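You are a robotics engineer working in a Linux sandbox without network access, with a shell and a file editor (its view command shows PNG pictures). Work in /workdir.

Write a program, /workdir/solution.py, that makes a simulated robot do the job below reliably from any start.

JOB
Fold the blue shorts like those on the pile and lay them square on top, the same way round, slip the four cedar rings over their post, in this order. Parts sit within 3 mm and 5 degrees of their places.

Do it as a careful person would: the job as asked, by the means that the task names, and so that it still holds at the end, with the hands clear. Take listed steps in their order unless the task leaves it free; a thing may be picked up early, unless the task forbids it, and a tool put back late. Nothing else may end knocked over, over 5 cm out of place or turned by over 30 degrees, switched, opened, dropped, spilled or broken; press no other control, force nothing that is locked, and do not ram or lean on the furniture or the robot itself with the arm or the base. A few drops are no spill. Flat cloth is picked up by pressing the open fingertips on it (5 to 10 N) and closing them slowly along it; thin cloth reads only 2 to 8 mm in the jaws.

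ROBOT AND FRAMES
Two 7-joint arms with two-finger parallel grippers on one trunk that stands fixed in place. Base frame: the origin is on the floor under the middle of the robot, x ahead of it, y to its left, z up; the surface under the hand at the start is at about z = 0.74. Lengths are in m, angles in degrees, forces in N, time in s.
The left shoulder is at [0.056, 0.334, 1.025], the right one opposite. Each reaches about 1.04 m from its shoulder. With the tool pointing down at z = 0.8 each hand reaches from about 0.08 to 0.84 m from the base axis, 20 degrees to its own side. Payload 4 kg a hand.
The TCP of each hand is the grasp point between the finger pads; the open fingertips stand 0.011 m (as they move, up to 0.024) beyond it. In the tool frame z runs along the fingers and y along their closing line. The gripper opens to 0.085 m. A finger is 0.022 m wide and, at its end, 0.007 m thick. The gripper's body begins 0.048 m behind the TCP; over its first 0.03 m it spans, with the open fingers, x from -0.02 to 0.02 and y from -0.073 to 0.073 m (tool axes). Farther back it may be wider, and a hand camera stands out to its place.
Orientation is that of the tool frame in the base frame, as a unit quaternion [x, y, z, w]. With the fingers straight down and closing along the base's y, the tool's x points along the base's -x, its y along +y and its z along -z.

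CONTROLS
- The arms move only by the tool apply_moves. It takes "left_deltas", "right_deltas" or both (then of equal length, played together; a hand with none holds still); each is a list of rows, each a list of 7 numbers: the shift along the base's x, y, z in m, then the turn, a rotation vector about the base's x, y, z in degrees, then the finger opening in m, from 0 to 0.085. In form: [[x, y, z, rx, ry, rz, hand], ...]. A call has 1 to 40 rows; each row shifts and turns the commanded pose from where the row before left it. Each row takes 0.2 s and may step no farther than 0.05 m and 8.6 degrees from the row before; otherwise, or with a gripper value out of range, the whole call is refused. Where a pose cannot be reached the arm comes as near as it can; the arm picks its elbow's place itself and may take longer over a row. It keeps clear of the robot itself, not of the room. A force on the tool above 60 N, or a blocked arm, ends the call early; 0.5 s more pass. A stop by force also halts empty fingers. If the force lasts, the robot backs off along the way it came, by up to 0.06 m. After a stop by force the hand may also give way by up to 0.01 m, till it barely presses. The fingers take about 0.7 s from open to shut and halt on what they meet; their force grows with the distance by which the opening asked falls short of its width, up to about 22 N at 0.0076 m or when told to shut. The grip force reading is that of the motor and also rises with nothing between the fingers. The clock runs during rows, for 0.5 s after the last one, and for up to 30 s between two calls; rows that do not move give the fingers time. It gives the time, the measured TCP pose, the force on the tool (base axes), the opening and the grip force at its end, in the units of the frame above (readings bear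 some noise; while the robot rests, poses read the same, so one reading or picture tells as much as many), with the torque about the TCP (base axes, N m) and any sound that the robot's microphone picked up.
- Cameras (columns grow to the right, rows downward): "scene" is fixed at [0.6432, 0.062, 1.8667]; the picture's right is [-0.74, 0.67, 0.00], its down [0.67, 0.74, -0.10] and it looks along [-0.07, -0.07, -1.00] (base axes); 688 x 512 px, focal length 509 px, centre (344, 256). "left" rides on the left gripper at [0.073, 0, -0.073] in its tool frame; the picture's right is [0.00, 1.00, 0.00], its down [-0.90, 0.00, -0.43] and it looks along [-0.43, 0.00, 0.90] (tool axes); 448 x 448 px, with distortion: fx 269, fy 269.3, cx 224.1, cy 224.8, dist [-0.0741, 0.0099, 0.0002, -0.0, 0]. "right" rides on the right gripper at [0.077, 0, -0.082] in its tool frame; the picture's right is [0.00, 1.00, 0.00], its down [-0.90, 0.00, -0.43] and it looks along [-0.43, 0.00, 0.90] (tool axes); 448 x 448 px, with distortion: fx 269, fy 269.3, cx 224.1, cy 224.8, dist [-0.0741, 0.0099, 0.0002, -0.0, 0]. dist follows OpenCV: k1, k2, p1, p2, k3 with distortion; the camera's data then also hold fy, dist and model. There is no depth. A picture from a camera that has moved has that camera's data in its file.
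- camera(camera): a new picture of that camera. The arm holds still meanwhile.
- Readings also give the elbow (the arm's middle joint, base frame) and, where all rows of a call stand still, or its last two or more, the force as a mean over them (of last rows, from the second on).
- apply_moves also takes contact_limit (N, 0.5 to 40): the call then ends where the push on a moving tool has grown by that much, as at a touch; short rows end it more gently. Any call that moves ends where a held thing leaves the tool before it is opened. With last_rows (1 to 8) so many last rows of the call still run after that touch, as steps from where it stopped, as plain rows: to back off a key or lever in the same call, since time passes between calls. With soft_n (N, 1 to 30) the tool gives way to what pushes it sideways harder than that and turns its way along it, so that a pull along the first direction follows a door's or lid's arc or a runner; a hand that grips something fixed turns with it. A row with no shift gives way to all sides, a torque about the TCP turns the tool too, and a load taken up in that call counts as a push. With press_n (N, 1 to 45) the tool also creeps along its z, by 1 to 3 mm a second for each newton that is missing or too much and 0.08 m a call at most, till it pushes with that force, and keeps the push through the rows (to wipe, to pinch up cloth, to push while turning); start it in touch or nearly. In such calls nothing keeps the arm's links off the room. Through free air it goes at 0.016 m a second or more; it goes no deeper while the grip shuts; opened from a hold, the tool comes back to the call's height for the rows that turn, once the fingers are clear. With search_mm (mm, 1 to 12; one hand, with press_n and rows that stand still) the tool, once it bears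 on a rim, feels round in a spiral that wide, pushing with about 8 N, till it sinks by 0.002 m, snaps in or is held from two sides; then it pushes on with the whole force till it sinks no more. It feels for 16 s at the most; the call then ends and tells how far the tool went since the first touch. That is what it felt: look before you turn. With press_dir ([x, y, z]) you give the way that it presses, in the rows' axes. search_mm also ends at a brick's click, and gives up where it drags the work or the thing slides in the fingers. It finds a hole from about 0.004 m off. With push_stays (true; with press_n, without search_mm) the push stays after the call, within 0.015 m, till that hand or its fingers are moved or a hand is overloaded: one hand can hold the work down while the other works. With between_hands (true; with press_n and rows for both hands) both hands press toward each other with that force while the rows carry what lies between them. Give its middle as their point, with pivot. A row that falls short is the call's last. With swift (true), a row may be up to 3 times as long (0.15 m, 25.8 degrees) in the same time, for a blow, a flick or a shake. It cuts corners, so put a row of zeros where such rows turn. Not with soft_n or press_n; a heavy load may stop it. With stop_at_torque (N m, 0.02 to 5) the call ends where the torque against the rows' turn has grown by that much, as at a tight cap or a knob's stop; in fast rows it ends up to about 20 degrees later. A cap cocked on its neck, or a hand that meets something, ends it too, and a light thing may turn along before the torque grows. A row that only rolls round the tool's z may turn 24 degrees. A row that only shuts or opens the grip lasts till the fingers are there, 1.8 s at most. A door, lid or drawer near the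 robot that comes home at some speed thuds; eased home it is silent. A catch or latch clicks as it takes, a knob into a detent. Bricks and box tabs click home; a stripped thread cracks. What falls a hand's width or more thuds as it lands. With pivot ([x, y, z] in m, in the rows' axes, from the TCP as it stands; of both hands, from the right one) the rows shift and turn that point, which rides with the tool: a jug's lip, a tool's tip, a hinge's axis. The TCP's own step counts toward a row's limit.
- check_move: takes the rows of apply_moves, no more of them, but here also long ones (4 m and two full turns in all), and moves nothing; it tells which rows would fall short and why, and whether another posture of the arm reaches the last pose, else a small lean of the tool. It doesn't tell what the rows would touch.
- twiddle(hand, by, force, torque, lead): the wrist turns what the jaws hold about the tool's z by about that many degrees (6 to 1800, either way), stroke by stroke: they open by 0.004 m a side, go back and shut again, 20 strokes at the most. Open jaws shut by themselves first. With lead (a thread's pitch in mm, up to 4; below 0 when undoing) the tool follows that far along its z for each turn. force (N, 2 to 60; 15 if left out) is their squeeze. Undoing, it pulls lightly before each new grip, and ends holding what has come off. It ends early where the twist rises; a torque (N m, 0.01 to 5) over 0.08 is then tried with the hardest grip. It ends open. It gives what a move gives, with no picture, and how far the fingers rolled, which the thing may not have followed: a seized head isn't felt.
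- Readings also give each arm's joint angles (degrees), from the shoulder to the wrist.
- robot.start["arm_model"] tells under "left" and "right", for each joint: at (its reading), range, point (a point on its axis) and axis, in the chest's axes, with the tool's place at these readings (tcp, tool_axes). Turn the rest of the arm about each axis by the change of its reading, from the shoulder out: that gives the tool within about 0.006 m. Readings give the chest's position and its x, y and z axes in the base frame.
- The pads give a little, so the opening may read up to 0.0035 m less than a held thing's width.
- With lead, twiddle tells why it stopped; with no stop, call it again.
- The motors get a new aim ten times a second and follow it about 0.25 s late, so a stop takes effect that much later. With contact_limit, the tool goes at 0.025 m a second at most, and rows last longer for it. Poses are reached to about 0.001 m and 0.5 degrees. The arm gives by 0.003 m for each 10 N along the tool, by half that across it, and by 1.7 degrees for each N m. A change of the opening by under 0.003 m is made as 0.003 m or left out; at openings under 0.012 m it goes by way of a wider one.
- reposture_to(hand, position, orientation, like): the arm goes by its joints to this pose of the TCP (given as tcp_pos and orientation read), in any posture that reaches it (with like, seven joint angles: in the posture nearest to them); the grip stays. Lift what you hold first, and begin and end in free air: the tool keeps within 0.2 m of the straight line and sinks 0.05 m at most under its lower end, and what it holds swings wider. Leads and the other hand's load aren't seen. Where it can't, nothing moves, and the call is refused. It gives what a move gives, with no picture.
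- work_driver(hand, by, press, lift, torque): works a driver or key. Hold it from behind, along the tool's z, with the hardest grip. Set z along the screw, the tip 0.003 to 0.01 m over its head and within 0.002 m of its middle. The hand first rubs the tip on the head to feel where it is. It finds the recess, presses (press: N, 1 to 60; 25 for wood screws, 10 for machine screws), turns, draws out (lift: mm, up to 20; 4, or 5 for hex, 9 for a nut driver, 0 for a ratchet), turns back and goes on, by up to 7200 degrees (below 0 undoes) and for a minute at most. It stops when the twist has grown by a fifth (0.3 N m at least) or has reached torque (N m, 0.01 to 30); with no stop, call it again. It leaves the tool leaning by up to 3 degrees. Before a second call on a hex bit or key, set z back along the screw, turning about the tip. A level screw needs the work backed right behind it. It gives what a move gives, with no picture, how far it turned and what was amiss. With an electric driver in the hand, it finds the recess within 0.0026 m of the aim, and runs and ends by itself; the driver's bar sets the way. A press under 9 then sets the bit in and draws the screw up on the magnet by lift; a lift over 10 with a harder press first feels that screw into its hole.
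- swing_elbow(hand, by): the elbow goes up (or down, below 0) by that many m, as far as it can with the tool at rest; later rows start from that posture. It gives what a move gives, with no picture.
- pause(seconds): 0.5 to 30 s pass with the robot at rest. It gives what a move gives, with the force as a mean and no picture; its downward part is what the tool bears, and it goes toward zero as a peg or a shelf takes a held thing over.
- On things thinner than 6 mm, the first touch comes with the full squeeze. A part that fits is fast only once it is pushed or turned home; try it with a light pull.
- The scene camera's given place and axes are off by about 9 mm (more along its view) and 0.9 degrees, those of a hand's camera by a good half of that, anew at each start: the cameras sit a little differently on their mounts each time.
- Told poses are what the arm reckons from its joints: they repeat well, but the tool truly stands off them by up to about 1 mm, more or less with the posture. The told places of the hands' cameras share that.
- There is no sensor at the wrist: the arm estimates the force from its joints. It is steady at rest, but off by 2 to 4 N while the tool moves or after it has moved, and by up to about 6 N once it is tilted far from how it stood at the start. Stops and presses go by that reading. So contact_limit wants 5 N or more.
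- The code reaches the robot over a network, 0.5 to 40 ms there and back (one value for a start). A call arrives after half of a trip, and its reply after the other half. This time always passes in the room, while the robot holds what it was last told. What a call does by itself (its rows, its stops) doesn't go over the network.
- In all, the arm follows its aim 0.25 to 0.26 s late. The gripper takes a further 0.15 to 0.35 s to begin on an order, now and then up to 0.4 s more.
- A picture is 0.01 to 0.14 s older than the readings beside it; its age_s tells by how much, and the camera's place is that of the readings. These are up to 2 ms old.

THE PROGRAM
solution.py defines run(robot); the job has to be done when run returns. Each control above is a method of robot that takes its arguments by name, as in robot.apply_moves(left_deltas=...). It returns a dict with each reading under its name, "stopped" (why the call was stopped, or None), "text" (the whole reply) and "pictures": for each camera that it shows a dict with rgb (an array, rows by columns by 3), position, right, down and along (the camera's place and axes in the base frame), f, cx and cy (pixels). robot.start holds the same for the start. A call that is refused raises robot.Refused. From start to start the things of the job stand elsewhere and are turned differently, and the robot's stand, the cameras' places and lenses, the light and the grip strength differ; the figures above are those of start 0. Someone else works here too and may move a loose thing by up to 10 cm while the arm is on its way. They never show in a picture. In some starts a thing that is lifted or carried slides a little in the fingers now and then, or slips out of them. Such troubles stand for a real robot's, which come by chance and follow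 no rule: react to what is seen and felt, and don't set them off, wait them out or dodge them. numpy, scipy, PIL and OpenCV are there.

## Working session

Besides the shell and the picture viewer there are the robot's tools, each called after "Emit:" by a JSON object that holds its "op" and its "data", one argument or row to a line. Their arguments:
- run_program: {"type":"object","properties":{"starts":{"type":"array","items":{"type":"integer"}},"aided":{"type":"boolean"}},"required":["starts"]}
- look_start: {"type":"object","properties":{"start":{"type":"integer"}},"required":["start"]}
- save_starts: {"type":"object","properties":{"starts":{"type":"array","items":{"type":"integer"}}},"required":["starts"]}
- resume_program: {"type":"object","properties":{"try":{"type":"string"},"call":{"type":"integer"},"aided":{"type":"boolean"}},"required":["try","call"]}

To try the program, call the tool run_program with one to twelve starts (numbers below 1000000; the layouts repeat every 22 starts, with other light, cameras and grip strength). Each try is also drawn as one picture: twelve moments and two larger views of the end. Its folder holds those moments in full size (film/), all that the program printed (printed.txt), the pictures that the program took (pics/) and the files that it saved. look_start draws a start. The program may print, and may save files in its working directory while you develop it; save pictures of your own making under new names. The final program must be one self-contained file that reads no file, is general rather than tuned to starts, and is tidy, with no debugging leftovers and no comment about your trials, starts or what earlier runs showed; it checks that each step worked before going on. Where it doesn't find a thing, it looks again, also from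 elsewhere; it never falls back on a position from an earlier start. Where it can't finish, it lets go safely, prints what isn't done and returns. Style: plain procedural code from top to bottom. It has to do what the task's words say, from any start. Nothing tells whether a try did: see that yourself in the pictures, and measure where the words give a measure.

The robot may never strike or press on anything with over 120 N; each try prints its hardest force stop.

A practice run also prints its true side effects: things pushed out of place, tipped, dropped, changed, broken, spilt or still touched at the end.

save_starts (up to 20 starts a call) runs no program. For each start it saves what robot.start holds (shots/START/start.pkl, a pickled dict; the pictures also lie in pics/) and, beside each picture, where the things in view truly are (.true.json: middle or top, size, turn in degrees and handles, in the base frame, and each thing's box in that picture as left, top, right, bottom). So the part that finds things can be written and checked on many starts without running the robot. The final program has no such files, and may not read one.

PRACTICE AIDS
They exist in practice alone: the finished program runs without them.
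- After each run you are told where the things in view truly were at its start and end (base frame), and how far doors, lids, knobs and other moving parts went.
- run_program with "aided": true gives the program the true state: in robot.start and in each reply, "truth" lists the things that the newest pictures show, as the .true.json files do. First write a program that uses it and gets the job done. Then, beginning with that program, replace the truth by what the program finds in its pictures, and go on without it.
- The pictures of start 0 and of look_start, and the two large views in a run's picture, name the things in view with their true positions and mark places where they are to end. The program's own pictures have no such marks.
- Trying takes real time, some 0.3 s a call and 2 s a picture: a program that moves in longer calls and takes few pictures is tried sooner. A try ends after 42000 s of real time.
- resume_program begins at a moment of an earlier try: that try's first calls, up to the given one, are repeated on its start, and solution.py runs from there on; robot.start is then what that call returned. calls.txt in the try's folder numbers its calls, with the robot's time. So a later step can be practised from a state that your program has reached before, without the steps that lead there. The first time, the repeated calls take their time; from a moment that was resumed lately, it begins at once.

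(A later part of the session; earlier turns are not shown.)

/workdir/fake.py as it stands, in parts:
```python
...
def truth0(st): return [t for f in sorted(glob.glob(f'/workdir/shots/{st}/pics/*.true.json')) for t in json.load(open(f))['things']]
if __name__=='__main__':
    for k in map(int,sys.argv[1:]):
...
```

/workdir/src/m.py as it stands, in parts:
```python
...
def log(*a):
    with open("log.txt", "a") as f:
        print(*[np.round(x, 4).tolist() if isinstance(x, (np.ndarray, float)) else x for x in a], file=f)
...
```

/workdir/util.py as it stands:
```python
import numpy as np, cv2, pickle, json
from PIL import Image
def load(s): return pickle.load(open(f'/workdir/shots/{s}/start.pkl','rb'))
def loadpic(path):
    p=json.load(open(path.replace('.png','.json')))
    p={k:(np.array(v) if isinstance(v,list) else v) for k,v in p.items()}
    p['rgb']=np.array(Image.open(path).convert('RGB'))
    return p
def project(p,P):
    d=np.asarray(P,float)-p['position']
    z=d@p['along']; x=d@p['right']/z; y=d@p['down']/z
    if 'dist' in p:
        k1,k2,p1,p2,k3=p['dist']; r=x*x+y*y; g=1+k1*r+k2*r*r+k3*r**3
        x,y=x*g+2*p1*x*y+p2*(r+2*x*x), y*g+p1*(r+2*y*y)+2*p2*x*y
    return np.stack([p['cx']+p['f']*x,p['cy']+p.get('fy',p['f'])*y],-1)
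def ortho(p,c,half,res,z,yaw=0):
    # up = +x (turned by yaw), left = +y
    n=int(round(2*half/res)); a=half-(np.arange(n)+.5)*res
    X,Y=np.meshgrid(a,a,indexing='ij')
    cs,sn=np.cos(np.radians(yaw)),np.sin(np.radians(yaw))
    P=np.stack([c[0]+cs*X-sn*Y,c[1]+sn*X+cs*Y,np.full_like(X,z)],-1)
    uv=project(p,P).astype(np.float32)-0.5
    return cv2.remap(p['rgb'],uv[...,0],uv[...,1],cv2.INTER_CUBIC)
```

Emit:
{"op": "run_program", "data": {
  "starts": [0,1,2,3,7,9,10,13,14,15,17,19],
  "aided": true
}}

```text
start 0: the program ran to its end; ended at 124 s after 51 calls; force stops 0; side effects: none; picture: runs/016_start0/film.png
truly, at the start (base frame, m): blue shorts middle [0.654, -0.004, 0.766], its own corners (two of the hem, then the upper outer ends) [[0.682, 0.072, 0.741], [0.689, -0.104, 0.741], [0.649, 0.007, 0.761], [0.679, 0.017, 0.768]], the middle of its top edge [0.695, 0.068, 0.764], 21% lying open; ring post middle [0.663, 0.256, 0.782], turned 16.0 degrees; cedar ring middle [0.472, 0.262, 0.747], turned 90.0 degrees; cedar ring middle [0.787, 0.353, 0.747], turned 44.0 degrees; cedar ring middle [0.578, -0.149, 0.747], turned -119.0 degrees; cedar ring middle [0.522, -0.428, 0.747], turned 6.0 degrees
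truly, at the end (base frame, m): blue shorts middle [0.654, -0.004, 0.766], its own corners (two of the hem, then the upper outer ends) [[0.682, 0.072, 0.741], [0.689, -0.104, 0.741], [0.649, 0.007, 0.761], [0.679, 0.017, 0.768]], the middle of its top edge [0.695, 0.068, 0.764], 21% lying open; ring post middle [0.663, 0.256, 0.782], turned 16.0 degrees; cedar ring middle [0.664, 0.256, 0.778], turned 97.0 degrees; cedar ring middle [0.663, 0.256, 0.763], turned 41.0 degrees; cedar ring middle [0.578, -0.149, 0.747], turned -119.0 degrees; cedar ring middle [0.522, -0.428, 0.747], turned 6.0 degrees

start 1: the program ran to its end; ended at 127 s after 51 calls; force stops 0; side effects: none; picture: runs/016_start1/film.png
truly, at the start (base frame, m): blue shorts middle [0.724, -0.12, 0.766], its own corners (two of the hem, then the upper outer ends) [[0.748, -0.043, 0.741], [0.764, -0.219, 0.741], [0.718, -0.11, 0.761], [0.748, -0.099, 0.768]], the middle of its top edge [0.761, -0.047, 0.764], 21% lying open; ring post middle [0.564, 0.245, 0.782], turned -19.0 degrees; cedar ring middle [0.664, 0.211, 0.747], turned 34.0 degrees; cedar ring middle [0.658, 0.096, 0.747], turned -125.0 degrees; cedar ring middle [0.531, -0.667, 0.747], turned -39.0 degrees; cedar ring middle [0.583, -0.313, 0.747], turned 82.0 degrees
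truly, at the end (base frame, m): blue shorts middle [0.724, -0.12, 0.766], its own corners (two of the hem, then the upper outer ends) [[0.748, -0.043, 0.741], [0.764, -0.219, 0.741], [0.718, -0.11, 0.761], [0.748, -0.099, 0.768]], the middle of its top edge [0.761, -0.047, 0.764], 21% lying open; ring post middle [0.565, 0.245, 0.782], turned -19.0 degrees; cedar ring middle [0.564, 0.246, 0.763], turned 33.0 degrees; cedar ring middle [0.565, 0.245, 0.778], turned -119.0 degrees; cedar ring middle [0.531, -0.667, 0.747], turned -39.0 degrees; cedar ring middle [0.583, -0.313, 0.747], turned 82.0 degrees

start 2: the program ran to its end; ended at 122 s after 51 calls; force stops 0; side effects: none; picture: runs/016_start2/film.png
truly, at the start (base frame, m): blue shorts middle [0.514, 0.619, 0.766], its own corners (two of the hem, then the upper outer ends) [[0.484, 0.694, 0.741], [0.607, 0.568, 0.741], [0.503, 0.623, 0.761], [0.519, 0.651, 0.768]], the middle of its top edge [0.497, 0.699, 0.764], 21% lying open; ring post middle [0.364, 0.749, 0.782], turned -136.0 degrees; cedar ring middle [0.288, 0.811, 0.747], turned -44.0 degrees; cedar ring middle [0.238, 0.725, 0.747], turned 93.0 degrees; cedar ring middle [0.647, 0.221, 0.747], turned 126.0 degrees; cedar ring middle [0.818, 0.164, 0.747], turned 125.0 degrees
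truly, at the end (base frame, m): blue shorts middle [0.514, 0.619, 0.766], its own corners (two of the hem, then the upper outer ends) [[0.484, 0.694, 0.741], [0.607, 0.568, 0.741], [0.503, 0.623, 0.761], [0.519, 0.651, 0.768]], the middle of its top edge [0.497, 0.699, 0.764], 21% lying open; ring post middle [0.365, 0.749, 0.782], turned -136.0 degrees; cedar ring middle [0.365, 0.748, 0.763], turned -47.0 degrees; cedar ring middle [0.366, 0.749, 0.778], turned 82.0 degrees; cedar ring middle [0.647, 0.221, 0.747], turned 126.0 degrees; cedar ring middle [0.818, 0.164, 0.747], turned 125.0 degrees

start 3: the program ran to its end; ended at 136 s after 56 calls; force stops 0; side effects: none; picture: runs/016_start3/film.png
truly, at the start (base frame, m): blue shorts middle [0.6, -0.447, 0.766], its own corners (two of the hem, then the upper outer ends) [[0.673, -0.414, 0.741], [0.553, -0.542, 0.741], [0.604, -0.436, 0.761], [0.632, -0.451, 0.768]], the middle of its top edge [0.679, -0.426, 0.764], 21% lying open; ring post middle [0.862, -0.115, 0.782], turned 4.0 degrees; cedar ring middle [0.729, -0.23, 0.747], turned -39.0 degrees; cedar ring middle [0.73, -0.105, 0.747], turned 137.0 degrees; cedar ring middle [0.451, -0.578, 0.747], turned -150.0 degrees; cedar ring middle [0.176, -0.706, 0.747], turned 61.0 degrees
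truly, at the end (base frame, m): blue shorts middle [0.6, -0.447, 0.766], its own corners (two of the hem, then the upper outer ends) [[0.673, -0.414, 0.741], [0.553, -0.542, 0.741], [0.604, -0.436, 0.761], [0.632, -0.451, 0.768]], the middle of its top edge [0.679, -0.426, 0.764], 21% lying open; ring post middle [0.862, -0.115, 0.782], turned 4.0 degrees; cedar ring middle [0.862, -0.115, 0.763], turned -28.0 degrees; cedar ring middle [0.773, -0.035, 0.747], turned 135.0 degrees; cedar ring middle [0.451, -0.578, 0.747], turned -150.0 degrees; cedar ring middle [0.176, -0.706, 0.747], turned 61.0 degrees

start 7: the program ran to its end; ended at 122 s after 51 calls; force stops 0; side effects: none; picture: runs/016_start7/film.png
truly, at the start (base frame, m): blue shorts middle [0.505, 0.635, 0.766], its own corners (two of the hem, then the upper outer ends) [[0.471, 0.709, 0.741], [0.601, 0.589, 0.741], [0.494, 0.64, 0.761], [0.508, 0.668, 0.768]], the middle of its top edge [0.483, 0.715, 0.764], 21% lying open; ring post middle [0.126, 0.746, 0.782], turned -104.0 degrees; cedar ring middle [0.249, 0.66, 0.747], turned -2.0 degrees; cedar ring middle [0.274, 0.776, 0.747], turned -45.0 degrees; cedar ring middle [0.54, 0.373, 0.747], turned -67.0 degrees; cedar ring middle [0.585, 0.211, 0.747], turned -70.0 degrees
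truly, at the end (base frame, m): blue shorts middle [0.505, 0.635, 0.766], its own corners (two of the hem, then the upper outer ends) [[0.471, 0.709, 0.741], [0.601, 0.589, 0.741], [0.494, 0.64, 0.761], [0.508, 0.668, 0.768]], the middle of its top edge [0.483, 0.715, 0.764], 21% lying open; ring post middle [0.126, 0.746, 0.782], turned -104.0 degrees; cedar ring middle [0.126, 0.745, 0.763], turned 18.0 degrees; cedar ring middle [0.126, 0.747, 0.778], turned -23.0 degrees; cedar ring middle [0.54, 0.373, 0.747], turned -67.0 degrees; cedar ring middle [0.585, 0.211, 0.747], turned -70.0 degrees

start 9: the program ran to its end; ended at 124 s after 51 calls; force stops 0; side effects: none; picture: runs/016_start9/film.png
truly, at the start (base frame, m): blue shorts middle [0.729, -0.045, 0.766], its own corners (two of the hem, then the upper outer ends) [[0.761, 0.029, 0.741], [0.757, -0.147, 0.741], [0.725, -0.034, 0.761], [0.755, -0.026, 0.768]], the middle of its top edge [0.774, 0.024, 0.764], 21% lying open; ring post middle [0.737, 0.387, 0.782], turned -162.0 degrees; cedar ring middle [0.557, 0.298, 0.747], turned -118.0 degrees; cedar ring middle [0.636, 0.181, 0.747], turned -151.0 degrees; cedar ring middle [0.577, -0.354, 0.747], turned 61.0 degrees; cedar ring middle [0.55, -0.151, 0.747], turned 99.0 degrees
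truly, at the end (base frame, m): blue shorts middle [0.729, -0.045, 0.766], its own corners (two of the hem, then the upper outer ends) [[0.761, 0.029, 0.741], [0.757, -0.147, 0.741], [0.725, -0.034, 0.761], [0.755, -0.026, 0.768]], the middle of its top edge [0.774, 0.024, 0.764], 21% lying open; ring post middle [0.738, 0.387, 0.782], turned -162.0 degrees; cedar ring middle [0.737, 0.387, 0.763], turned -108.0 degrees; cedar ring middle [0.738, 0.387, 0.778], turned -128.0 degrees; cedar ring middle [0.577, -0.354, 0.747], turned 61.0 degrees; cedar ring middle [0.55, -0.151, 0.747], turned 99.0 degrees

start 10: the program ran to its end; ended at 125 s after 51 calls; force stops 0; side effects: none; picture: runs/016_start10/film.png
truly, at the start (base frame, m): blue shorts middle [0.517, -0.508, 0.766], its own corners (two of the hem, then the upper outer ends) [[0.57, -0.448, 0.741], [0.513, -0.614, 0.741], [0.516, -0.496, 0.761], [0.548, -0.498, 0.768]], the middle of its top edge [0.581, -0.457, 0.764], 21% lying open; ring post middle [0.764, -0.334, 0.782], turned 92.0 degrees; cedar ring middle [0.615, -0.188, 0.747], turned -102.0 degrees; cedar ring middle [0.724, -0.197, 0.747], turned 117.0 degrees; cedar ring middle [0.342, -0.513, 0.747], turned -31.0 degrees; cedar ring middle [0.092, -0.848, 0.747], turned -116.0 degrees
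truly, at the end (base frame, m): blue shorts middle [0.517, -0.508, 0.766], its own corners (two of the hem, then the upper outer ends) [[0.57, -0.448, 0.741], [0.513, -0.614, 0.741], [0.516, -0.496, 0.761], [0.548, -0.498, 0.768]], the middle of its top edge [0.581, -0.457, 0.764], 21% lying open; ring post middle [0.763, -0.334, 0.782], turned 92.0 degrees; cedar ring middle [0.764, -0.335, 0.778], turned -113.0 degrees; cedar ring middle [0.764, -0.334, 0.763], turned 104.0 degrees; cedar ring middle [0.342, -0.513, 0.747], turned -31.0 degrees; cedar ring middle [0.092, -0.848, 0.747], turned -116.0 degrees

start 13: the program ran to its end; ended at 124 s after 51 calls; force stops 0; side effects: none; picture: runs/016_start13/film.png
truly, at the start (base frame, m): blue shorts middle [0.564, 0.532, 0.766], its own corners (two of the hem, then the upper outer ends) [[0.516, 0.597, 0.741], [0.667, 0.506, 0.741], [0.552, 0.534, 0.761], [0.561, 0.564, 0.768]], the middle of its top edge [0.527, 0.606, 0.764], 21% lying open; ring post middle [0.263, 0.916, 0.782], turned -98.0 degrees; cedar ring middle [0.299, 0.79, 0.747], turned -150.0 degrees; cedar ring middle [0.287, 0.652, 0.747], turned 84.0 degrees; cedar ring middle [0.638, 0.212, 0.747], turned 120.0 degrees; cedar ring middle [0.832, 0.059, 0.747], turned -141.0 degrees
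truly, at the end (base frame, m): blue shorts middle [0.564, 0.532, 0.766], its own corners (two of the hem, then the upper outer ends) [[0.516, 0.597, 0.741], [0.667, 0.506, 0.741], [0.552, 0.534, 0.761], [0.561, 0.564, 0.768]], the middle of its top edge [0.527, 0.606, 0.764], 21% lying open; ring post middle [0.263, 0.916, 0.782], turned -98.0 degrees; cedar ring middle [0.262, 0.917, 0.763], turned -143.0 degrees; cedar ring middle [0.263, 0.916, 0.778], turned 99.0 degrees; cedar ring middle [0.638, 0.212, 0.747], turned 120.0 degrees; cedar ring middle [0.832, 0.059, 0.747], turned -141.0 degrees

start 14: the program ran to its end; ended at 125 s after 51 calls; force stops 0; side effects: none; picture: runs/016_start14/film.png
truly, at the start (base frame, m): blue shorts middle [0.595, 0.501, 0.766], its own corners (two of the hem, then the upper outer ends) [[0.565, 0.575, 0.741], [0.689, 0.45, 0.741], [0.584, 0.505, 0.761], [0.6, 0.533, 0.768]], the middle of its top edge [0.577, 0.581, 0.764], 21% lying open; ring post middle [0.405, 0.7, 0.782], turned -164.0 degrees; cedar ring middle [0.295, 0.58, 0.747], turned 172.0 degrees; cedar ring middle [0.349, 0.821, 0.747], turned -31.0 degrees; cedar ring middle [0.756, 0.406, 0.747], turned 129.0 degrees; cedar ring middle [0.565, 0.268, 0.747], turned 0.0 degrees
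truly, at the end (base frame, m): blue shorts middle [0.595, 0.501, 0.766], its own corners (two of the hem, then the upper outer ends) [[0.565, 0.575, 0.741], [0.689, 0.45, 0.741], [0.584, 0.505, 0.761], [0.6, 0.533, 0.768]], the middle of its top edge [0.577, 0.581, 0.764], 21% lying open; ring post middle [0.405, 0.7, 0.782], turned -164.0 degrees; cedar ring middle [0.405, 0.7, 0.778], turned 174.0 degrees; cedar ring middle [0.405, 0.699, 0.763], turned -41.0 degrees; cedar ring middle [0.756, 0.406, 0.747], turned 129.0 degrees; cedar ring middle [0.565, 0.268, 0.747], turned 0.0 degrees

start 15: the program ran to its end; ended at 124 s after 51 calls; force stops 0; side effects: none; picture: runs/016_start15/film.png
truly, at the start (base frame, m): blue shorts middle [0.669, -0.053, 0.766], its own corners (two of the hem, then the upper outer ends) [[0.681, 0.027, 0.741], [0.725, -0.144, 0.741], [0.662, -0.044, 0.761], [0.69, -0.028, 0.768]], the middle of its top edge [0.694, 0.025, 0.764], 21% lying open; ring post middle [0.701, 0.129, 0.782], turned 98.0 degrees; cedar ring middle [0.521, 0.267, 0.747], turned -153.0 degrees; cedar ring middle [0.642, 0.225, 0.747], turned 14.0 degrees; cedar ring middle [0.485, -0.502, 0.747], turned -27.0 degrees; cedar ring middle [0.501, -0.229, 0.747], turned 37.0 degrees
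truly, at the end (base frame, m): blue shorts middle [0.669, -0.053, 0.766], its own corners (two of the hem, then the upper outer ends) [[0.681, 0.027, 0.741], [0.725, -0.144, 0.741], [0.662, -0.044, 0.761], [0.69, -0.028, 0.768]], the middle of its top edge [0.694, 0.025, 0.764], 21% lying open; ring post middle [0.702, 0.13, 0.782], turned 98.0 degrees; cedar ring middle [0.702, 0.13, 0.778], turned -159.0 degrees; cedar ring middle [0.702, 0.129, 0.763], turned 3.0 degrees; cedar ring middle [0.485, -0.502, 0.747], turned -27.0 degrees; cedar ring middle [0.501, -0.229, 0.747], turned 37.0 degrees

start 17: the program ran to its end; ended at 130 s after 51 calls; force stops 0; side effects: none; picture: runs/016_start17/film.png
truly, at the start (base frame, m): blue shorts middle [0.719, -0.075, 0.766], its own corners (two of the hem, then the upper outer ends) [[0.773, -0.015, 0.741], [0.714, -0.181, 0.741], [0.719, -0.063, 0.761], [0.75, -0.065, 0.768]], the middle of its top edge [0.784, -0.024, 0.764], 21% lying open; ring post middle [0.605, 0.383, 0.782], turned 100.0 degrees; cedar ring middle [0.584, 0.074, 0.747], turned 121.0 degrees; cedar ring middle [0.743, 0.15, 0.747], turned 152.0 degrees; cedar ring middle [0.43, -0.171, 0.747], turned -14.0 degrees; cedar ring middle [0.563, -0.554, 0.747], turned 87.0 degrees
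truly, at the end (base frame, m): blue shorts middle [0.719, -0.075, 0.766], its own corners (two of the hem, then the upper outer ends) [[0.773, -0.015, 0.741], [0.714, -0.181, 0.741], [0.719, -0.063, 0.761], [0.75, -0.065, 0.768]], the middle of its top edge [0.784, -0.024, 0.764], 21% lying open; ring post middle [0.605, 0.384, 0.782], turned 100.0 degrees; cedar ring middle [0.605, 0.383, 0.778], turned 150.0 degrees; cedar ring middle [0.604, 0.384, 0.763], turned 167.0 degrees; cedar ring middle [0.43, -0.171, 0.747], turned -14.0 degrees; cedar ring middle [0.563, -0.554, 0.747], turned 87.0 degrees

start 19: the program ran to its end; ended at 126 s after 51 calls; force stops 0; side effects: none; picture: runs/016_start19/film.png
truly, at the start (base frame, m): blue shorts middle [0.67, -0.098, 0.766], its own corners (two of the hem, then the upper outer ends) [[0.691, -0.02, 0.741], [0.714, -0.195, 0.741], [0.664, -0.088, 0.761], [0.693, -0.076, 0.768]], the middle of its top edge [0.705, -0.023, 0.764], 21% lying open; ring post middle [0.535, 0.29, 0.782], turned 96.0 degrees; cedar ring middle [0.615, 0.15, 0.747], turned -29.0 degrees; cedar ring middle [0.72, 0.357, 0.747], turned -98.0 degrees; cedar ring middle [0.555, -0.345, 0.747], turned -166.0 degrees; cedar ring middle [0.581, -0.59, 0.747], turned 66.0 degrees
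truly, at the end (base frame, m): blue shorts middle [0.67, -0.098, 0.766], its own corners (two of the hem, then the upper outer ends) [[0.691, -0.02, 0.741], [0.714, -0.195, 0.741], [0.664, -0.088, 0.761], [0.693, -0.076, 0.768]], the middle of its top edge [0.705, -0.023, 0.764], 21% lying open; ring post middle [0.536, 0.29, 0.782], turned 96.0 degrees; cedar ring middle [0.596, 0.146, 0.747], turned -33.0 degrees; cedar ring middle [0.535, 0.289, 0.763], turned -113.0 degrees; cedar ring middle [0.555, -0.345, 0.747], turned -166.0 degrees; cedar ring middle [0.581, -0.59, 0.747], turned 66.0 degrees
```

```bash
cd /workdir; cut -c1-230 runs/016_start3/log.txt | grep -v TRUTH | sed -n '1,8p;20,70p'; grep -l refused runs/016*/log.txt; grep -h refused runs/016*/log.txt | cut -c1-300 | head
```

```text
 travel t=7.3 real=18 l:[0.391, 0.564, 1.025] F[1.5, -0.4, -0.2] g0.0853 q[-34, 15, 2, 93, 0, 72, 1] [-35, 14, 0, 94, 0, 72, 0] 
 travel t=15.5 real=38 r:[0.391, -0.564, 1.025] F[-0.7, -1.1, 1.3] g0.0853 q[-36, 15, 0, 94, 0, 72, 0] [-35, 14, 0, 94, 0, 72, 0] 
snap 1 scene scene
 travel t=20.4 real=51 l:[0.287, 0.683, 1.144] F[2.3, -0.1, -1.0] g0.0853 q[-35, -11, 1, 116, 43, 45, -82] [-36, -12, 0, 117, 43, 46, -82] 
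snap 2 left survey
 travel t=30.1 real=74 l:[0.47, 0.507, 1.146] F[1.3, 0.3, 1.0] g0.0853 q[-45, -5, 1, 111, -47, 50, 96] [-46, -6, 0, 112, -47, 50, 96] 
snap 3 left survey
 travel t=40.4 real=95 l:[0.522, 0.187, 1.147] F[1.8, 2.5, -1.9] g0.0853 q[14, 0, -22, 106, 45, 46, -92] [38, -1, 0, 107, 46, 47, -94] 
snap 9 right survey
 travel t=95.2 real=192 r:[0.391, -0.564, 1.025] F[0.5, -0.5, 2.0] g0.0853 q[-35, 15, 1, 93, 0, 72, 1] [-35, 14, 0, 94, 0, 72, 0] 
PILES [{'name': 'folded shorts', 'centre': [0.326, -0.866, 0.764], 'size': [0.317, 0.278, 0.016], 'yaw': -137.0, 'tilt': 0, 'foot_top_z': [0.756, 0.772]}, {'name': 'folded shorts', 'centre': [0.321, -0.859, 0.748], 'size': [0.317,
 travel t=97.8 real=198 r:[0.3, -0.816, 1.046] F[0.3, 0.8, -0.6] g0.0853 q[-64, 13, 0, 99, 0, 38, 0] [-64, 13, 0, 100, 0, 37, 0] 
snap 10 right pile
 travel t=101.1 real=205 r:[0.264, -0.741, 0.992] F[0.7, 0.2, -1.3] g0.0853 q[-66, 5, -2, 138, 0, -12, 0] [-64, 4, 0, 139, 0, -13, 0] 
snap 11 right pile
 travel t=106.1 real=218 r:[0.39, -0.564, 1.025] F[1.9, 0.1, 0.8] g0.0853 q[-37, 14, -1, 94, 0, 72, 0] [-35, 14, 0, 94, 0, 72, 0] 
ring [0.73, -0.105, 0.747] lean 24.0
 travel t=109.2 real=224 r:[0.725, -0.106, 0.885] F[1.1, 1.0, 1.4] g0.0853 q[18, 46, -2, 73, 1, 37, 0] [19, 45, 0, 74, 0, 37, 0] 
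snap 12 right ring
 move t=111.5 real=230 r:[0.726, -0.108, 0.767] F[0.7, -1.9, 1.8] g0.0305 q[18, 55, -1, 78, 2, 23, 0]  
 move t=112.7 real=233 r:[0.725, -0.108, 0.872] F[0.2, -1.0, 0.1] g0.0305 q[17, 46, -2, 74, 1, 35, 0]  
snap 13 right held
 move t=113.8 real=237 r:[0.819, -0.127, 0.868] F[1.1, -1.1, 1.7] g0.0305 q[15, 59, -1, 48, 1, 50, 0]  
snap 14 right nearpost
 move t=114.7 real=240 r:[0.857, -0.116, 0.857] F[0.5, 0.2, -0.1] g0.0305 q[15, 68, 0, 30, 0, 58, 1]  
snap 15 right over
 move t=116.8 real=246 r:[0.857, -0.117, 0.818] F[0.7, 0.0, 1.2] g0.0305 q[15, 69, 0, 34, 0, 53, 1]  
snap 16 right on
 move t=118.3 real=251 r:[0.858, -0.116, 0.796] F[1.3, -0.7, 3.1] g0.0305 q[15, 71, 0, 34, 0, 51, 1]  
 move t=119.4 real=253 r:[0.858, -0.116, 0.796] F[1.2, -0.5, 3.1] g0.0651 q[15, 71, 0, 34, 0, 51, 1]  
 move t=120.5 real=256 r:[0.857, -0.116, 0.916] F[-0.1, 0.8, -0.8] g0.0651 q[15, 67, 0, 22, 0, 67, 1]  
snap 17 right done
AFTER [{'name': 'ring post', 'centre': [0.862, -0.115, 0.782], 'size': [0.084, 0.084, 0.085], 'yaw': 4.0, 'tilt': 0, 'foot_top_z': [0.74, 0.825]}]
ring [0.729, -0.23, 0.747] lean 24.0
 travel t=123.8 real=266 r:[0.724, -0.23, 0.886] F[-0.4, 0.0, 2.2] g0.0651 q[8, 42, -1, 81, 0, 34, 1] [9, 42, 0, 81, 0, 33, 0] 
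snap 18 right ring
 move t=126.6 real=276 r:[0.724, -0.231, 0.766] F[0.3, 0.5, 0.0] g0.0408 q[9, 53, 0, 85, 0, 19, 0]  
 move t=127.8 real=282 r:[0.724, -0.231, 0.87] F[1.2, 1.8, 1.1] g0.0408 q[8, 43, 0, 81, 0, 32, 0]  
snap 19 right held
 move t=129.3 real=288 r:[0.819, -0.127, 0.868] F[1.6, 0.9, -0.9] g0.0408 q[15, 58, -1, 49, 1, 48, 0]  
snap 20 right nearpost
 move t=130.2 real=293 r:[0.857, -0.116, 0.857] F[2.6, 0.1, -0.5] g0.0408 q[15, 67, 0, 32, 0, 57, 0]  
snap 21 right over
 move t=132.3 real=303 r:[0.857, -0.117, 0.818] F[1.4, -1.4, 2.0] g0.0408 q[15, 69, 0, 35, 0, 52, 0]  
snap 22 right on
 move t=133.2 real=308 r:[0.857, -0.117, 0.812] F[1.3, -0.6, -0.5] g0.0408 q[15, 69, 0, 35, 0, 51, 0]  
 move t=134.5 real=313 r:[0.858, -0.117, 0.812] F[2.0, -0.3, -0.5] g0.0648 q[15, 70, 0, 35, 0, 52, 0]  
 move t=135.6 real=316 r:[0.857, -0.117, 0.932] F[0.6, 0.2, -1.1] g0.0648 q[15, 66, 0, 20, 0, 69, 0]  
snap 23 right done
AFTER [{'name': 'ring post', 'centre': [0.862, -0.115, 0.782], 'size': [0.084, 0.084, 0.085], 'yaw': 4.0, 'tilt': 0, 'foot_top_z': [0.74, 0.825]}, {'name': 'cedar ring', 'centre': [0.862, -0.115, 0.763], 'size': [0.042, 0.042, 0.0
```

```bash
cd /workdir; cat > mos.py <<'E'
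from util import *
import glob,sys
def snaps(run,tag=''):
    return [pickle.load(open(f,'rb')) for f in sorted(glob.glob(f'{run}/s[0-9]*{tag}*.pkl'))]
def mosaic(S,c=(.6,0),half=1.1,res=.004):
    n=int(round(2*half/res)); a=half-(np.arange(n)+.5)*res; X,Y=np.meshgrid(a,a,indexing='ij'); P=np.stack([X+c[0],Y+c[1],np.full_like(X,.745)],-1)
    im=np.zeros((n,n,3),np.uint8); best=np.zeros((n,n))
    for s in S:
        p=s['pic']; d=P-p['position']; cs=(d@p['along'])/np.linalg.norm(d,axis=-1); o=ortho(p,c,half,res,.745); uv=project(p,P)
        ok=(cs>.6)&(uv[...,0]>2)&(uv[...,0]<445)&(uv[...,1]>2)&(uv[...,1]<300)
        w=ok/np.linalg.norm(d,axis=-1); m=w>best; im[m]=o[m]; best[m]=w[m]
    return im
if __name__=='__main__':
    T=[]
    for s in sys.argv[2:]:
        im=mosaic(snaps(f'runs/{sys.argv[1]}_start{s}','survey'),res=.005)[70:-30].copy(); cv2.putText(im,s,(5,20),0,.7,(255,255,0),2); T.append(im)
    Image.fromarray(np.vstack([np.hstack(T[i:i+4]) for i in range(0,len(T),4)])).save('v/a.png')
E
python mos.py 016 0 1 2 3 7 9 10 13 14 15 17 19
```

```text
(no output)
```

View /workdir/v/a.png

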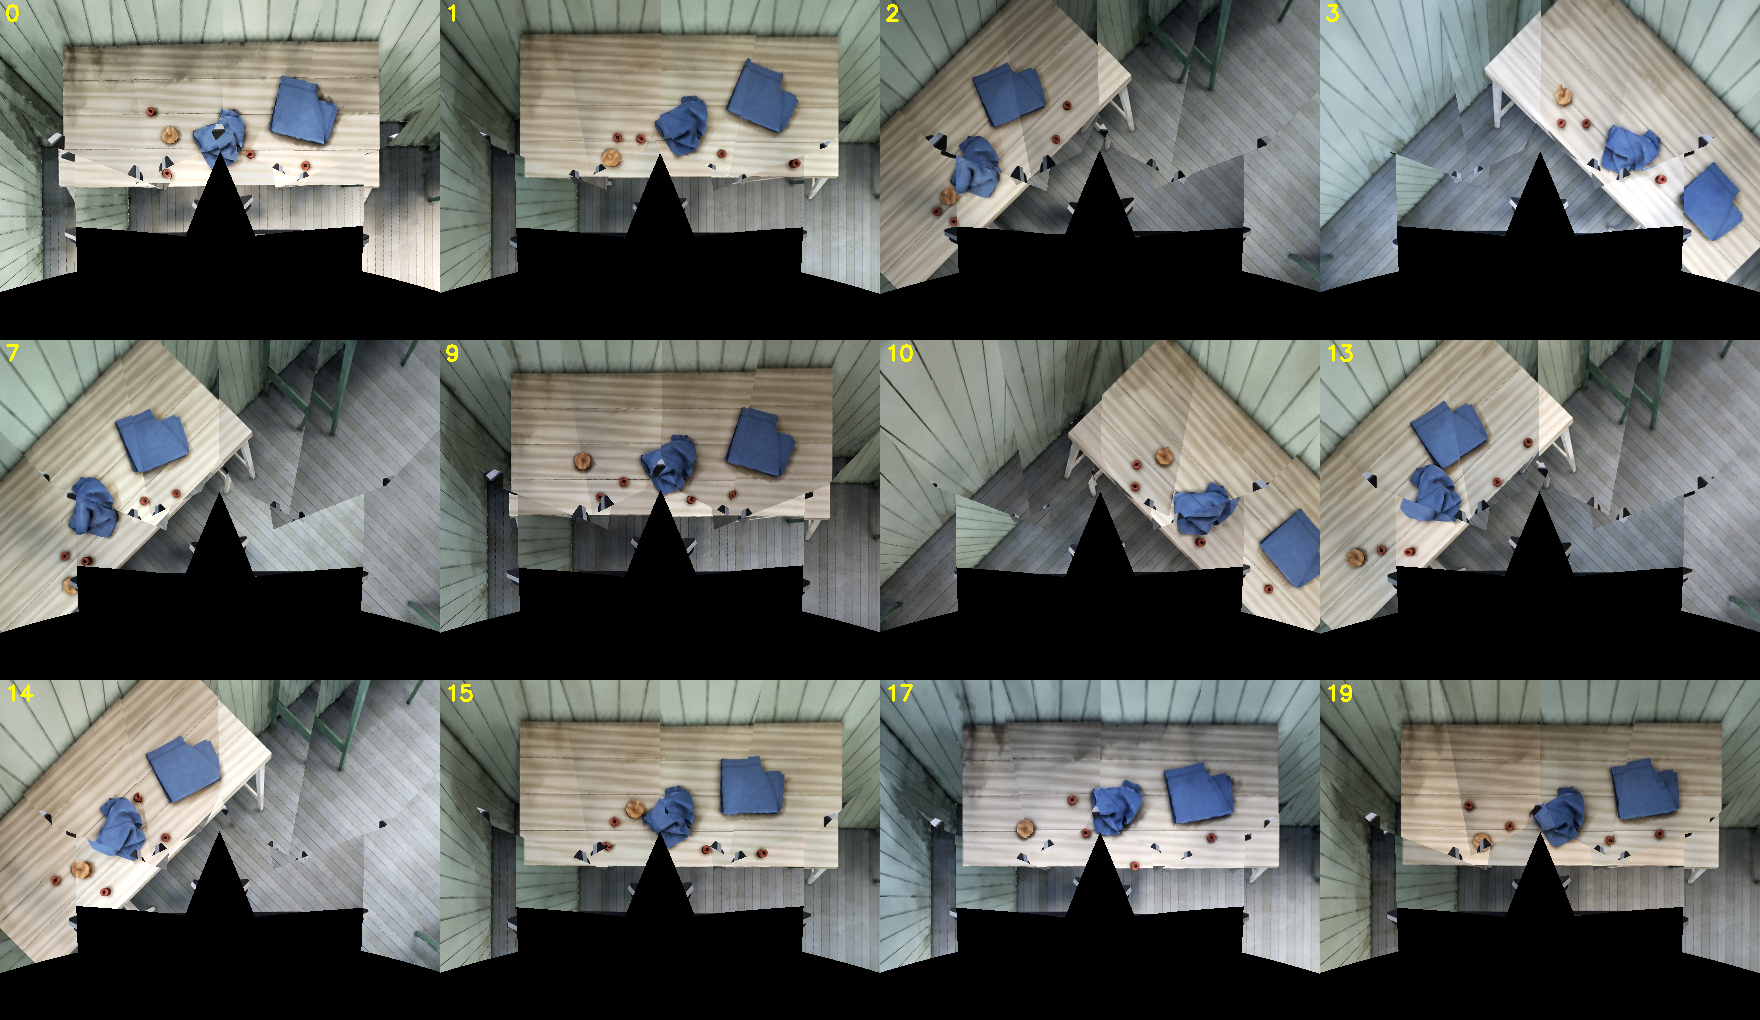

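```bash
cd /workdir; python - <<'E'
import re,ast,glob,numpy as np,json
from mos import *
SH={'L':np.array([.056,.334]),'R':np.array([.059,-.335])}
hv=lambda a:np.array([np.cos(np.radians(a)),np.sin(np.radians(a))])
P={}
for s in (0,1,2,3,7,9,10,13,14,15,17,19):
    L=open(f'runs/016_start{s}/log.txt').read().split('\n')
    g=lambda k:[ast.literal_eval(l[len(k)+1:]) for l in L if l.startswith(k)]
    p=sorted(g('PILES')[0],key=lambda t:-t['centre'][2]); q=g('PUSHED')
    P[s]=p[0]
    print(s,[(t['centre'],t['yaw']) for t in p],'->',[(t['centre'],t['yaw']) for t in q[0]] if q else None)
for s in (4,6,8,16,20,21):
    for f in glob.glob(f'shots/{s}/pics/*.true.json'):
        for t in json.load(open(f))['things']:
            if t['name']=='folded shorts' and t['centre'][2]>.76: P[s]=t
pickle.dump(P,open('piles.pkl','wb'))
for s in sorted(P):
    t=P[s]; c=np.array(t['centre'][:2]); A=hv(t['yaw']+90); B=hv(t['yaw'])
    ty=45 if s in(2,7,13,14) else -45 if s in (3,10,20) else 0; e={2:.56,7:.52,13:.568,14:.5,3:.51,10:.51,20:.51,1:.46,9:.46}.get(s,.42)
    K=c-A*.139-B*.15; f=lambda h,a,b:round(float(np.linalg.norm(K+A*a+B*b-SH[h])),2)
    n='L' if ty>0 else 'R'; o='R' if ty>0 else 'L'
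    print(s,'yaw',t['yaw']+90-ty,'uK',round(K@hv(ty)-e,2),'uKR',round((K+B*.27)@hv(ty)-e,2),'near:',[f(n,a,b) for a,b in((0,0),(0,.27),(.272,0),(.272,.135),(.186,.29))],'far:',[f(o,a,b) for a,b in((0,0),(0,.27),(.272,0),(.272,.27),(-.27,0),(-.27,.29))])
E
grep -B7 -A1 -m1 "snap 12" runs/016_start0/log.txt | cut -c1-260
```

```text
ring [0.787, 0.353, 0.747] lean 6.0
 travel t=98.7 real=183 l:[0.786, 0.353, 0.884] F[-0.4, 0.3, -0.1] g0.0853 q[-2, 64, -1, 28, 1, 81, 0] [-2, 66, 0, 26, 0, 83, 0] 
snap 10 left ring
 move t=101.2 real=191 l:[0.786, 0.353, 0.765] F[1.1, -0.1, 0.7] g0.0408 q[-2, 70, -1, 38, 1, 66, 0]  
 move t=102.3 real=196 l:[0.785, 0.353, 0.868] F[0.2, -0.5, -1.9] g0.0408 q[-2, 65, -1, 30, 1, 79, 0]  
snap 11 left held
 move t=104.1 real=204 l:[0.621, 0.261, 0.868] F[0.0, 0.3, -0.2] g0.0408 q[5, 40, -4, 83, 3, 51, -2]  
snap 12 left nearpost
TRUTH [{'name': 'blue shorts', 'centre': [0.654, -0.004, 0.766], 'corners': [[0.495, 0.033, 0.751], [0.649, -0.12, 0.772], [0.803, -0.076, 0.745], [0.684, 0.139, 0.75]], 'top_z': 0.82, 'own_corners': [[0.682, 0.072, 0.741], [0.689, -0.104, 0.741], [0.649, 0.00Traceback (most recent call last):
  File "<stdin>", line 10, in <module>
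IndexError: list index out of range
```

```bash
cd /workdir; grep -h "PILES\|PUSHED" runs/016_start*/log.txt | cut -c1-330; python - <<'E'
from mos import *
for s in (0,1,2,3,7):
    print(s,[[t['name'][:6] for t in x['truth']] for x in snaps(f'runs/016_start{s}')][:9])
E
```

```text
PILES []
PILES []
PILES []
PILES []
PILES []
PILES []
PILES []
PILES []
PILES []
PILES [{'name': 'folded shorts', 'centre': [0.326, -0.866, 0.764], 'size': [0.317, 0.278, 0.016], 'yaw': -137.0, 'tilt': 0, 'foot_top_z': [0.756, 0.772]}, {'name': 'folded shorts', 'centre': [0.321, -0.859, 0.748], 'size': [0.317, 0.278, 0.016], 'yaw': -139.0, 'tilt': 0, 'foot_top_z': [0.737, 0.758]}]
PILES []
PILES []
0 [['blue s', 'ring p', 'cedar ', 'cedar ', 'cedar ', 'cedar '], ['blue s', 'ring p', 'cedar ', 'cedar ', 'cedar ', 'cedar '], ['blue s', 'ring p', 'cedar ', 'cedar ', 'cedar ', 'cedar '], ['blue s', 'ring p', 'cedar ', 'cedar ', 'cedar ', 'cedar '], ['blue s', 'ring p', 'cedar ', 'cedar ', 'cedar ', 'cedar '], ['blue s', 'ring p', 'cedar ', 'cedar ', 'cedar ', 'cedar '], ['blue s', 'ring p', 'cedar ', 'cedar ', 'cedar ', 'cedar '], ['blue s', 'ring p', 'cedar ', 'cedar ', 'cedar ', 'cedar '], ['blue s', 'ring p', 'cedar ', 'cedar ', 'cedar ', 'cedar ']]
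1 [['blue s', 'ring p', 'cedar ', 'cedar ', 'cedar ', 'cedar '], ['blue s', 'ring p', 'cedar ', 'cedar ', 'cedar ', 'cedar '], ['blue s', 'ring p', 'cedar ', 'cedar ', 'cedar ', 'cedar '], ['blue s', 'ring p', 'cedar ', 'cedar ', 'cedar ', 'cedar '], ['blue s', 'ring p', 'cedar ', 'cedar ', 'cedar ', 'cedar '], ['blue s', 'ring p', 'cedar ', 'cedar ', 'cedar ', 'cedar '], ['blue s', 'ring p', 'cedar ', 'cedar ', 'cedar ', 'cedar '], ['blue s', 'ring p', 'cedar ', 'cedar ', 'cedar ', 'cedar '], ['blue s', 'ring p', 'cedar ', 'cedar ', 'cedar ', 'cedar ']]
2 [['blue s', 'ring p', 'cedar ', 'cedar ', 'cedar ', 'cedar '], ['blue s', 'ring p', 'cedar ', 'cedar ', 'cedar ', 'cedar '], ['blue s', 'ring p', 'cedar ', 'cedar ', 'cedar '], ['blue s', 'ring p', 'cedar ', 'cedar ', 'cedar '], ['blue s', 'ring p', 'cedar ', 'cedar ', 'cedar '], ['blue s', 'ring p', 'cedar ', 'cedar ', 'cedar '], ['blue s', 'ring p', 'cedar ', 'cedar ', 'cedar '], ['blue s', 'ring p', 'cedar ', 'cedar ', 'cedar '], ['blue s', 'ring p', 'cedar ', 'cedar ', 'cedar ', 'cedar ']]
3 [['blue s', 'ring p', 'cedar ', 'cedar ', 'cedar ', 'cedar ', 'folded', 'folded'], ['blue s', 'ring p', 'cedar ', 'cedar ', 'cedar ', 'cedar ', 'folded', 'folded'], ['blue s', 'ring p', 'cedar ', 'cedar ', 'cedar ', 'cedar ', 'folded', 'folded'], ['blue s', 'ring p', 'cedar ', 'cedar ', 'cedar ', 'cedar ', 'folded', 'folded'], ['blue s', 'ring p', 'cedar ', 'cedar ', 'cedar ', 'cedar ', 'folded', 'folded'], ['blue s', 'ring p', 'cedar ', 'cedar ', 'cedar ', 'cedar ', 'folded', 'folded'], ['blue s', 'ring p', 'cedar ', 'cedar ', 'cedar ', 'cedar '], ['blue s', 'ring p', 'cedar ', 'cedar ', 'cedar ', 'cedar '], ['blue s', 'ring p', 'cedar ', 'cedar ', 'cedar ', 'cedar ']]
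7 [['blue s', 'cedar ', 'cedar ', 'cedar ', 'cedar '], ['blue s', 'ring p', 'cedar ', 'cedar ', 'cedar ', 'cedar '], ['blue s', 'cedar ', 'cedar '], ['blue s', 'cedar ', 'cedar '], ['blue s', 'cedar ', 'cedar '], ['blue s', 'cedar ', 'cedar '], ['blue s', 'cedar ', 'cedar '], ['blue s', 'cedar ', 'cedar '], ['blue s', 'cedar ', 'cedar ', 'cedar ', 'cedar ']]
```

```bash
cd /workdir; python - <<'E'
from mos import *
S=snaps('runs/016_start3','pile'); T=[]
for s in S[:1]:
    im=ortho(s['pic'],(.326,-.866),.22,.44/660,.772,yaw=-47); T.append(im)
    r=.44/660; cv2.rectangle(im,(int(330-.1585/r),int(330-.139/r)),(int(330+.1585/r),int(330+.139/r)),(255,0,0),1)
for run,k,c,y in (('016_start15',6,(.81,-.46),0),):
    s=snaps('runs/'+run,'survey')[k-1]; T.append(ortho(s['pic'],c,.22,.44/660,.772,yaw=y))
Image.fromarray(np.hstack(T)).save('v/a.png')
E
```

```text
(no output)
```

View /workdir/v/a.png

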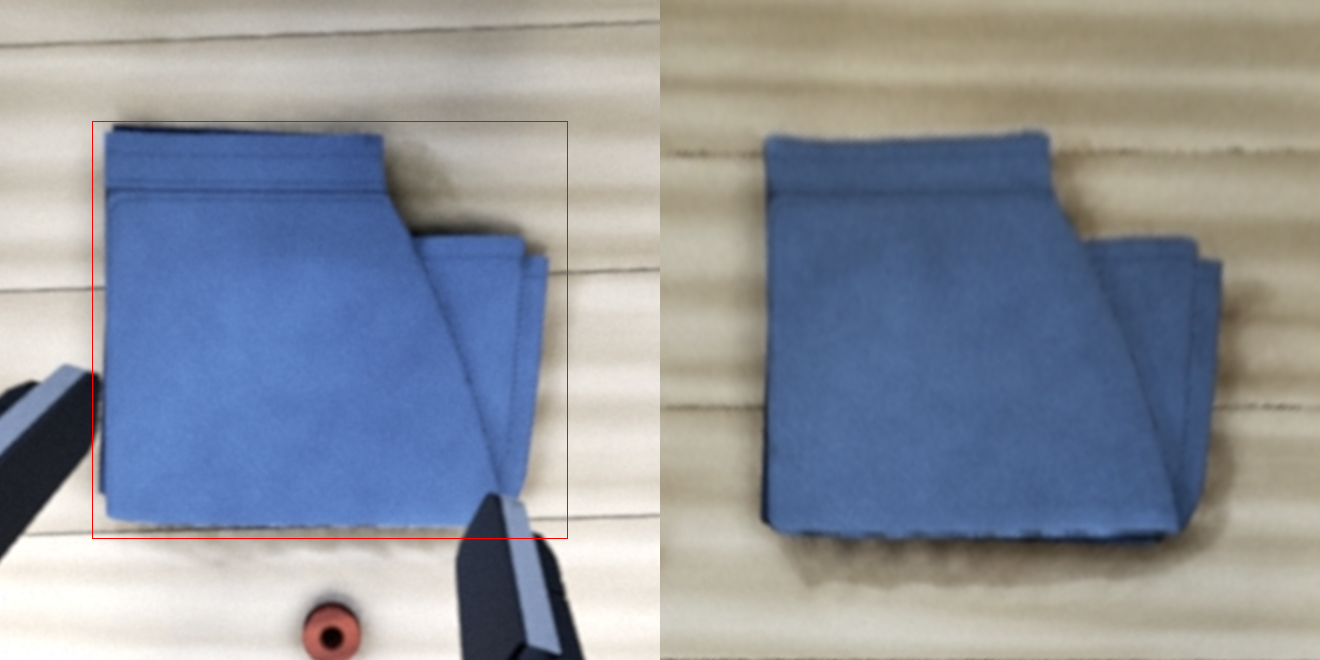

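```bash
cd /workdir; python - <<'E'
from mos import *
from scipy.optimize import minimize
SH={'L':np.array([.056,.334]),'R':np.array([.059,-.335])}
hv=lambda a:np.array([np.cos(np.radians(a)),np.sin(np.radians(a))])
POLY=np.array([(0,0),(.26,0),(.258,.184),(.221,.186),(.19,.204),(.191,.278),(.178,.28),(.178,.294),(.04,.282),(0,.272)])
P={}
for s in (0,1,2,3,7,9,10,13,14,15,17,19):
    S=snaps(f'runs/016_start{s}','survey'); heap=np.array(S[0]['truth'][0]['centre'][:2]); best=None
    ty=45 if s in(2,7,13,14) else -45 if s in (3,10,20) else 0; c=heap+hv(ty)*.1+hv(ty-90)*.42
    def px(s_): return np.linalg.norm(project(s_['pic'],np.array([*c,.77]))-[224,170])+1e4*((np.array([*c,.77])-s_['pic']['position'])@s_['pic']['along']<.3)
    p=min(S,key=px)['pic']; res=.002; half=.34
    im=ortho(p,c,half,res,.768).astype(float); m=((im[...,2]-im[...,0])/(im.sum(-1)+20)>.1).astype(np.uint8)
    m=cv2.morphologyEx(m,cv2.MORPH_OPEN,np.ones((15,15),np.uint8)); n,lab,st,ce=cv2.connectedComponentsWithStats(m); k=1+st[1:,4].argmax(); m=lab==k
    def cost(v):
        Q=v[:2]+POLY[:,:1]*hv(v[2]*300)+POLY[:,1:]*hv(v[2]*300-90); t=np.zeros(m.shape,np.uint8)
        cv2.fillPoly(t,[np.int32(((half-(Q-c))[:,::-1]/res-.5)*16)],255,cv2.LINE_AA,4); return np.abs(t/255-m).sum()
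    cen=c+half-(ce[k][::-1]+.5)*res
    r=min((minimize(cost,v0,method='Nelder-Mead',options=dict(initial_simplex=v0+np.vstack([np.zeros(3),np.eye(3)*.01]))) for v0 in [np.array([*(cen-.12*hv(y)-.13*hv(y-90)),y/300]) for y in (ty-15,ty+15)]),key=lambda r:r.fun)
    P[s]=(r.x[:2],r.x[2]*300)
for s in (4,6,8,16,20,21):
    for f in glob.glob(f'shots/{s}/pics/*.true.json'):
        for t in json.load(open(f))['things']:
            if t['name']=='folded shorts' and t['centre'][2]>.76: y=t['yaw']+90; P[s]=(np.array(t['centre'][:2])-.129*hv(y)-.149*hv(y-90),y)
P[11]=(np.array([.724,-.245]),-9.5)
pickle.dump(P,open('piles.pkl','wb'))
for s in sorted(P):
    K,y=P[s]; A=hv(y); B=hv(y-90)
    ty=45 if s in(2,7,13,14) else -45 if s in (3,10,20) else 0; e={2:.56,7:.52,13:.568,14:.5,3:.51,10:.51,20:.51,1:.46,9:.46}.get(s,.42)
    f=lambda h,a,b:round(float(np.linalg.norm(K+A*a+B*b-SH[h])),2)
    n='L' if ty>0 else 'R'; o='R' if ty>0 else 'L'
    print(s,np.round(K,3),'yaw',round(y-ty),'uK',round(K@hv(ty)-e,2),round((K+B*.27)@hv(ty)-e,2),'near:',[f(n,a,b) for a,b in((0,0),(0,.27),(.26,0),(.26,.135),(.19,.28))],'far:',[f(o,a,b) for a,b in((0,0),(0,.27),(.26,0),(.26,.27),(-.27,0),(-.27,.29))])
E
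```

```text
0 [ 0.681 -0.252] yaw -11 uK 0.26 0.21 near: [0.63, 0.6, 0.88, 0.86, 0.79] far: [0.86, 1.03, 1.09, 1.22, 0.64, 0.87]
1 [ 0.776 -0.342] yaw -22 uK 0.32 0.22 near: [0.72, 0.67, 0.96, 0.94, 0.86] far: [0.99, 1.11, 1.23, 1.34, 0.74, 0.92]
2 [0.697 0.532] yaw -23 uK 0.31 0.2 near: [0.67, 0.75, 0.93, 0.95, 0.92] far: [1.08, 0.96, 1.31, 1.21, 0.86, 0.7]
3 [ 0.348 -0.667] yaw -2 uK 0.21 0.2 near: [0.44, 0.52, 0.7, 0.72, 0.69] far: [1.04, 1.19, 1.28, 1.4, 0.81, 1.0]
4 [0.585 0.05 ] yaw 7 uK 0.16 0.2 near: [0.65, 0.57, 0.89, 0.85, 0.76] far: [0.6, 0.79, 0.83, 0.97, 0.41, 0.67]
6 [ 0.658 -0.235] yaw 15 uK 0.24 0.31 near: [0.61, 0.69, 0.87, 0.89, 0.86] far: [0.83, 1.07, 0.99, 1.2, 0.72, 1.01]
7 [0.677 0.417] yaw -23 uK 0.25 0.15 near: [0.63, 0.74, 0.88, 0.91, 0.91] far: [0.97, 0.88, 1.21, 1.13, 0.75, 0.61]
8 [ 0.581 -0.328] yaw 10 uK 0.16 0.21 near: [0.52, 0.62, 0.78, 0.81, 0.79] far: [0.84, 1.09, 1.0, 1.21, 0.75, 1.04]
9 [ 0.739 -0.33 ] yaw -16 uK 0.28 0.21 near: [0.68, 0.66, 0.93, 0.91, 0.85] far: [0.95, 1.11, 1.19, 1.31, 0.73, 0.93]
10 [ 0.325 -0.789] yaw -5 uK 0.28 0.26 near: [0.53, 0.63, 0.78, 0.81, 0.8] far: [1.15, 1.3, 1.39, 1.51, 0.92, 1.11]
11 [ 0.724 -0.245] yaw -10 uK 0.3 0.26 near: [0.67, 0.64, 0.92, 0.9, 0.84] far: [0.88, 1.05, 1.11, 1.25, 0.67, 0.89]
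13 [0.692 0.501] yaw -14 uK 0.28 0.21 near: [0.66, 0.78, 0.91, 0.95, 0.94] far: [1.05, 0.98, 1.29, 1.24, 0.8, 0.71]
14 [0.724 0.241] yaw -18 uK 0.18 0.1 near: [0.67, 0.86, 0.9, 0.97, 1.0] far: [0.88, 0.86, 1.13, 1.11, 0.62, 0.59]
15 [ 0.677 -0.316] yaw 1 uK 0.26 0.26 near: [0.62, 0.67, 0.88, 0.89, 0.85] far: [0.9, 1.11, 1.09, 1.27, 0.74, 1.01]
16 [ 0.549 -0.336] yaw 21 uK 0.13 0.23 near: [0.49, 0.64, 0.74, 0.78, 0.79] far: [0.83, 1.09, 0.94, 1.17, 0.8, 1.09]
17 [ 0.622 -0.384] yaw 11 uK 0.2 0.25 near: [0.57, 0.69, 0.82, 0.85, 0.85] far: [0.91, 1.16, 1.06, 1.28, 0.82, 1.11]
19 [ 0.645 -0.407] yaw 9 uK 0.23 0.27 near: [0.59, 0.71, 0.84, 0.88, 0.88] far: [0.95, 1.19, 1.1, 1.31, 0.85, 1.13]
20 [ 0.419 -0.617] yaw 0 uK 0.22 0.22 near: [0.46, 0.5, 0.72, 0.72, 0.68] far: [1.02, 1.16, 1.26, 1.37, 0.78, 0.97]
21 [ 0.589 -0.18 ] yaw -2 uK 0.17 0.16 near: [0.55, 0.53, 0.8, 0.79, 0.72] far: [0.74, 0.94, 0.95, 1.11, 0.57, 0.83]
```

```bash
cd /workdir; python - <<'E'
from mos import *
T=[]
for s in (3,15,17):
    S=snaps(f'runs/016_start{s}'); fs=sorted(glob.glob(f'runs/016_start{s}/s[0-9]*.pkl'))
    T.append(np.hstack([cv2.resize(x['pic']['rgb'],(300,300),interpolation=cv2.INTER_AREA) for x in S[-6:]]))
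Image.fromarray(np.vstack(T)).save('v/a.png')
print({k:v for k,v in S[-1]['pic'].items() if k!='rgb'})
E
```

```text
{'position': array([0.6809, 0.3913, 1.0097]), 'right': array([ 0.0921, -0.9957,  0.0046]), 'down': array([-0.9005, -0.0813,  0.4271]), 'along': array([-0.4249, -0.0435, -0.9042]), 'f': 269.0, 'cx': 224.1, 'cy': 224.8, 'fy': 269.3, 'dist': array([-0.0741,  0.0099,  0.0002, -0.    ,  0.    ]), 'model': 'radial', 'age_s': 0.127}
```

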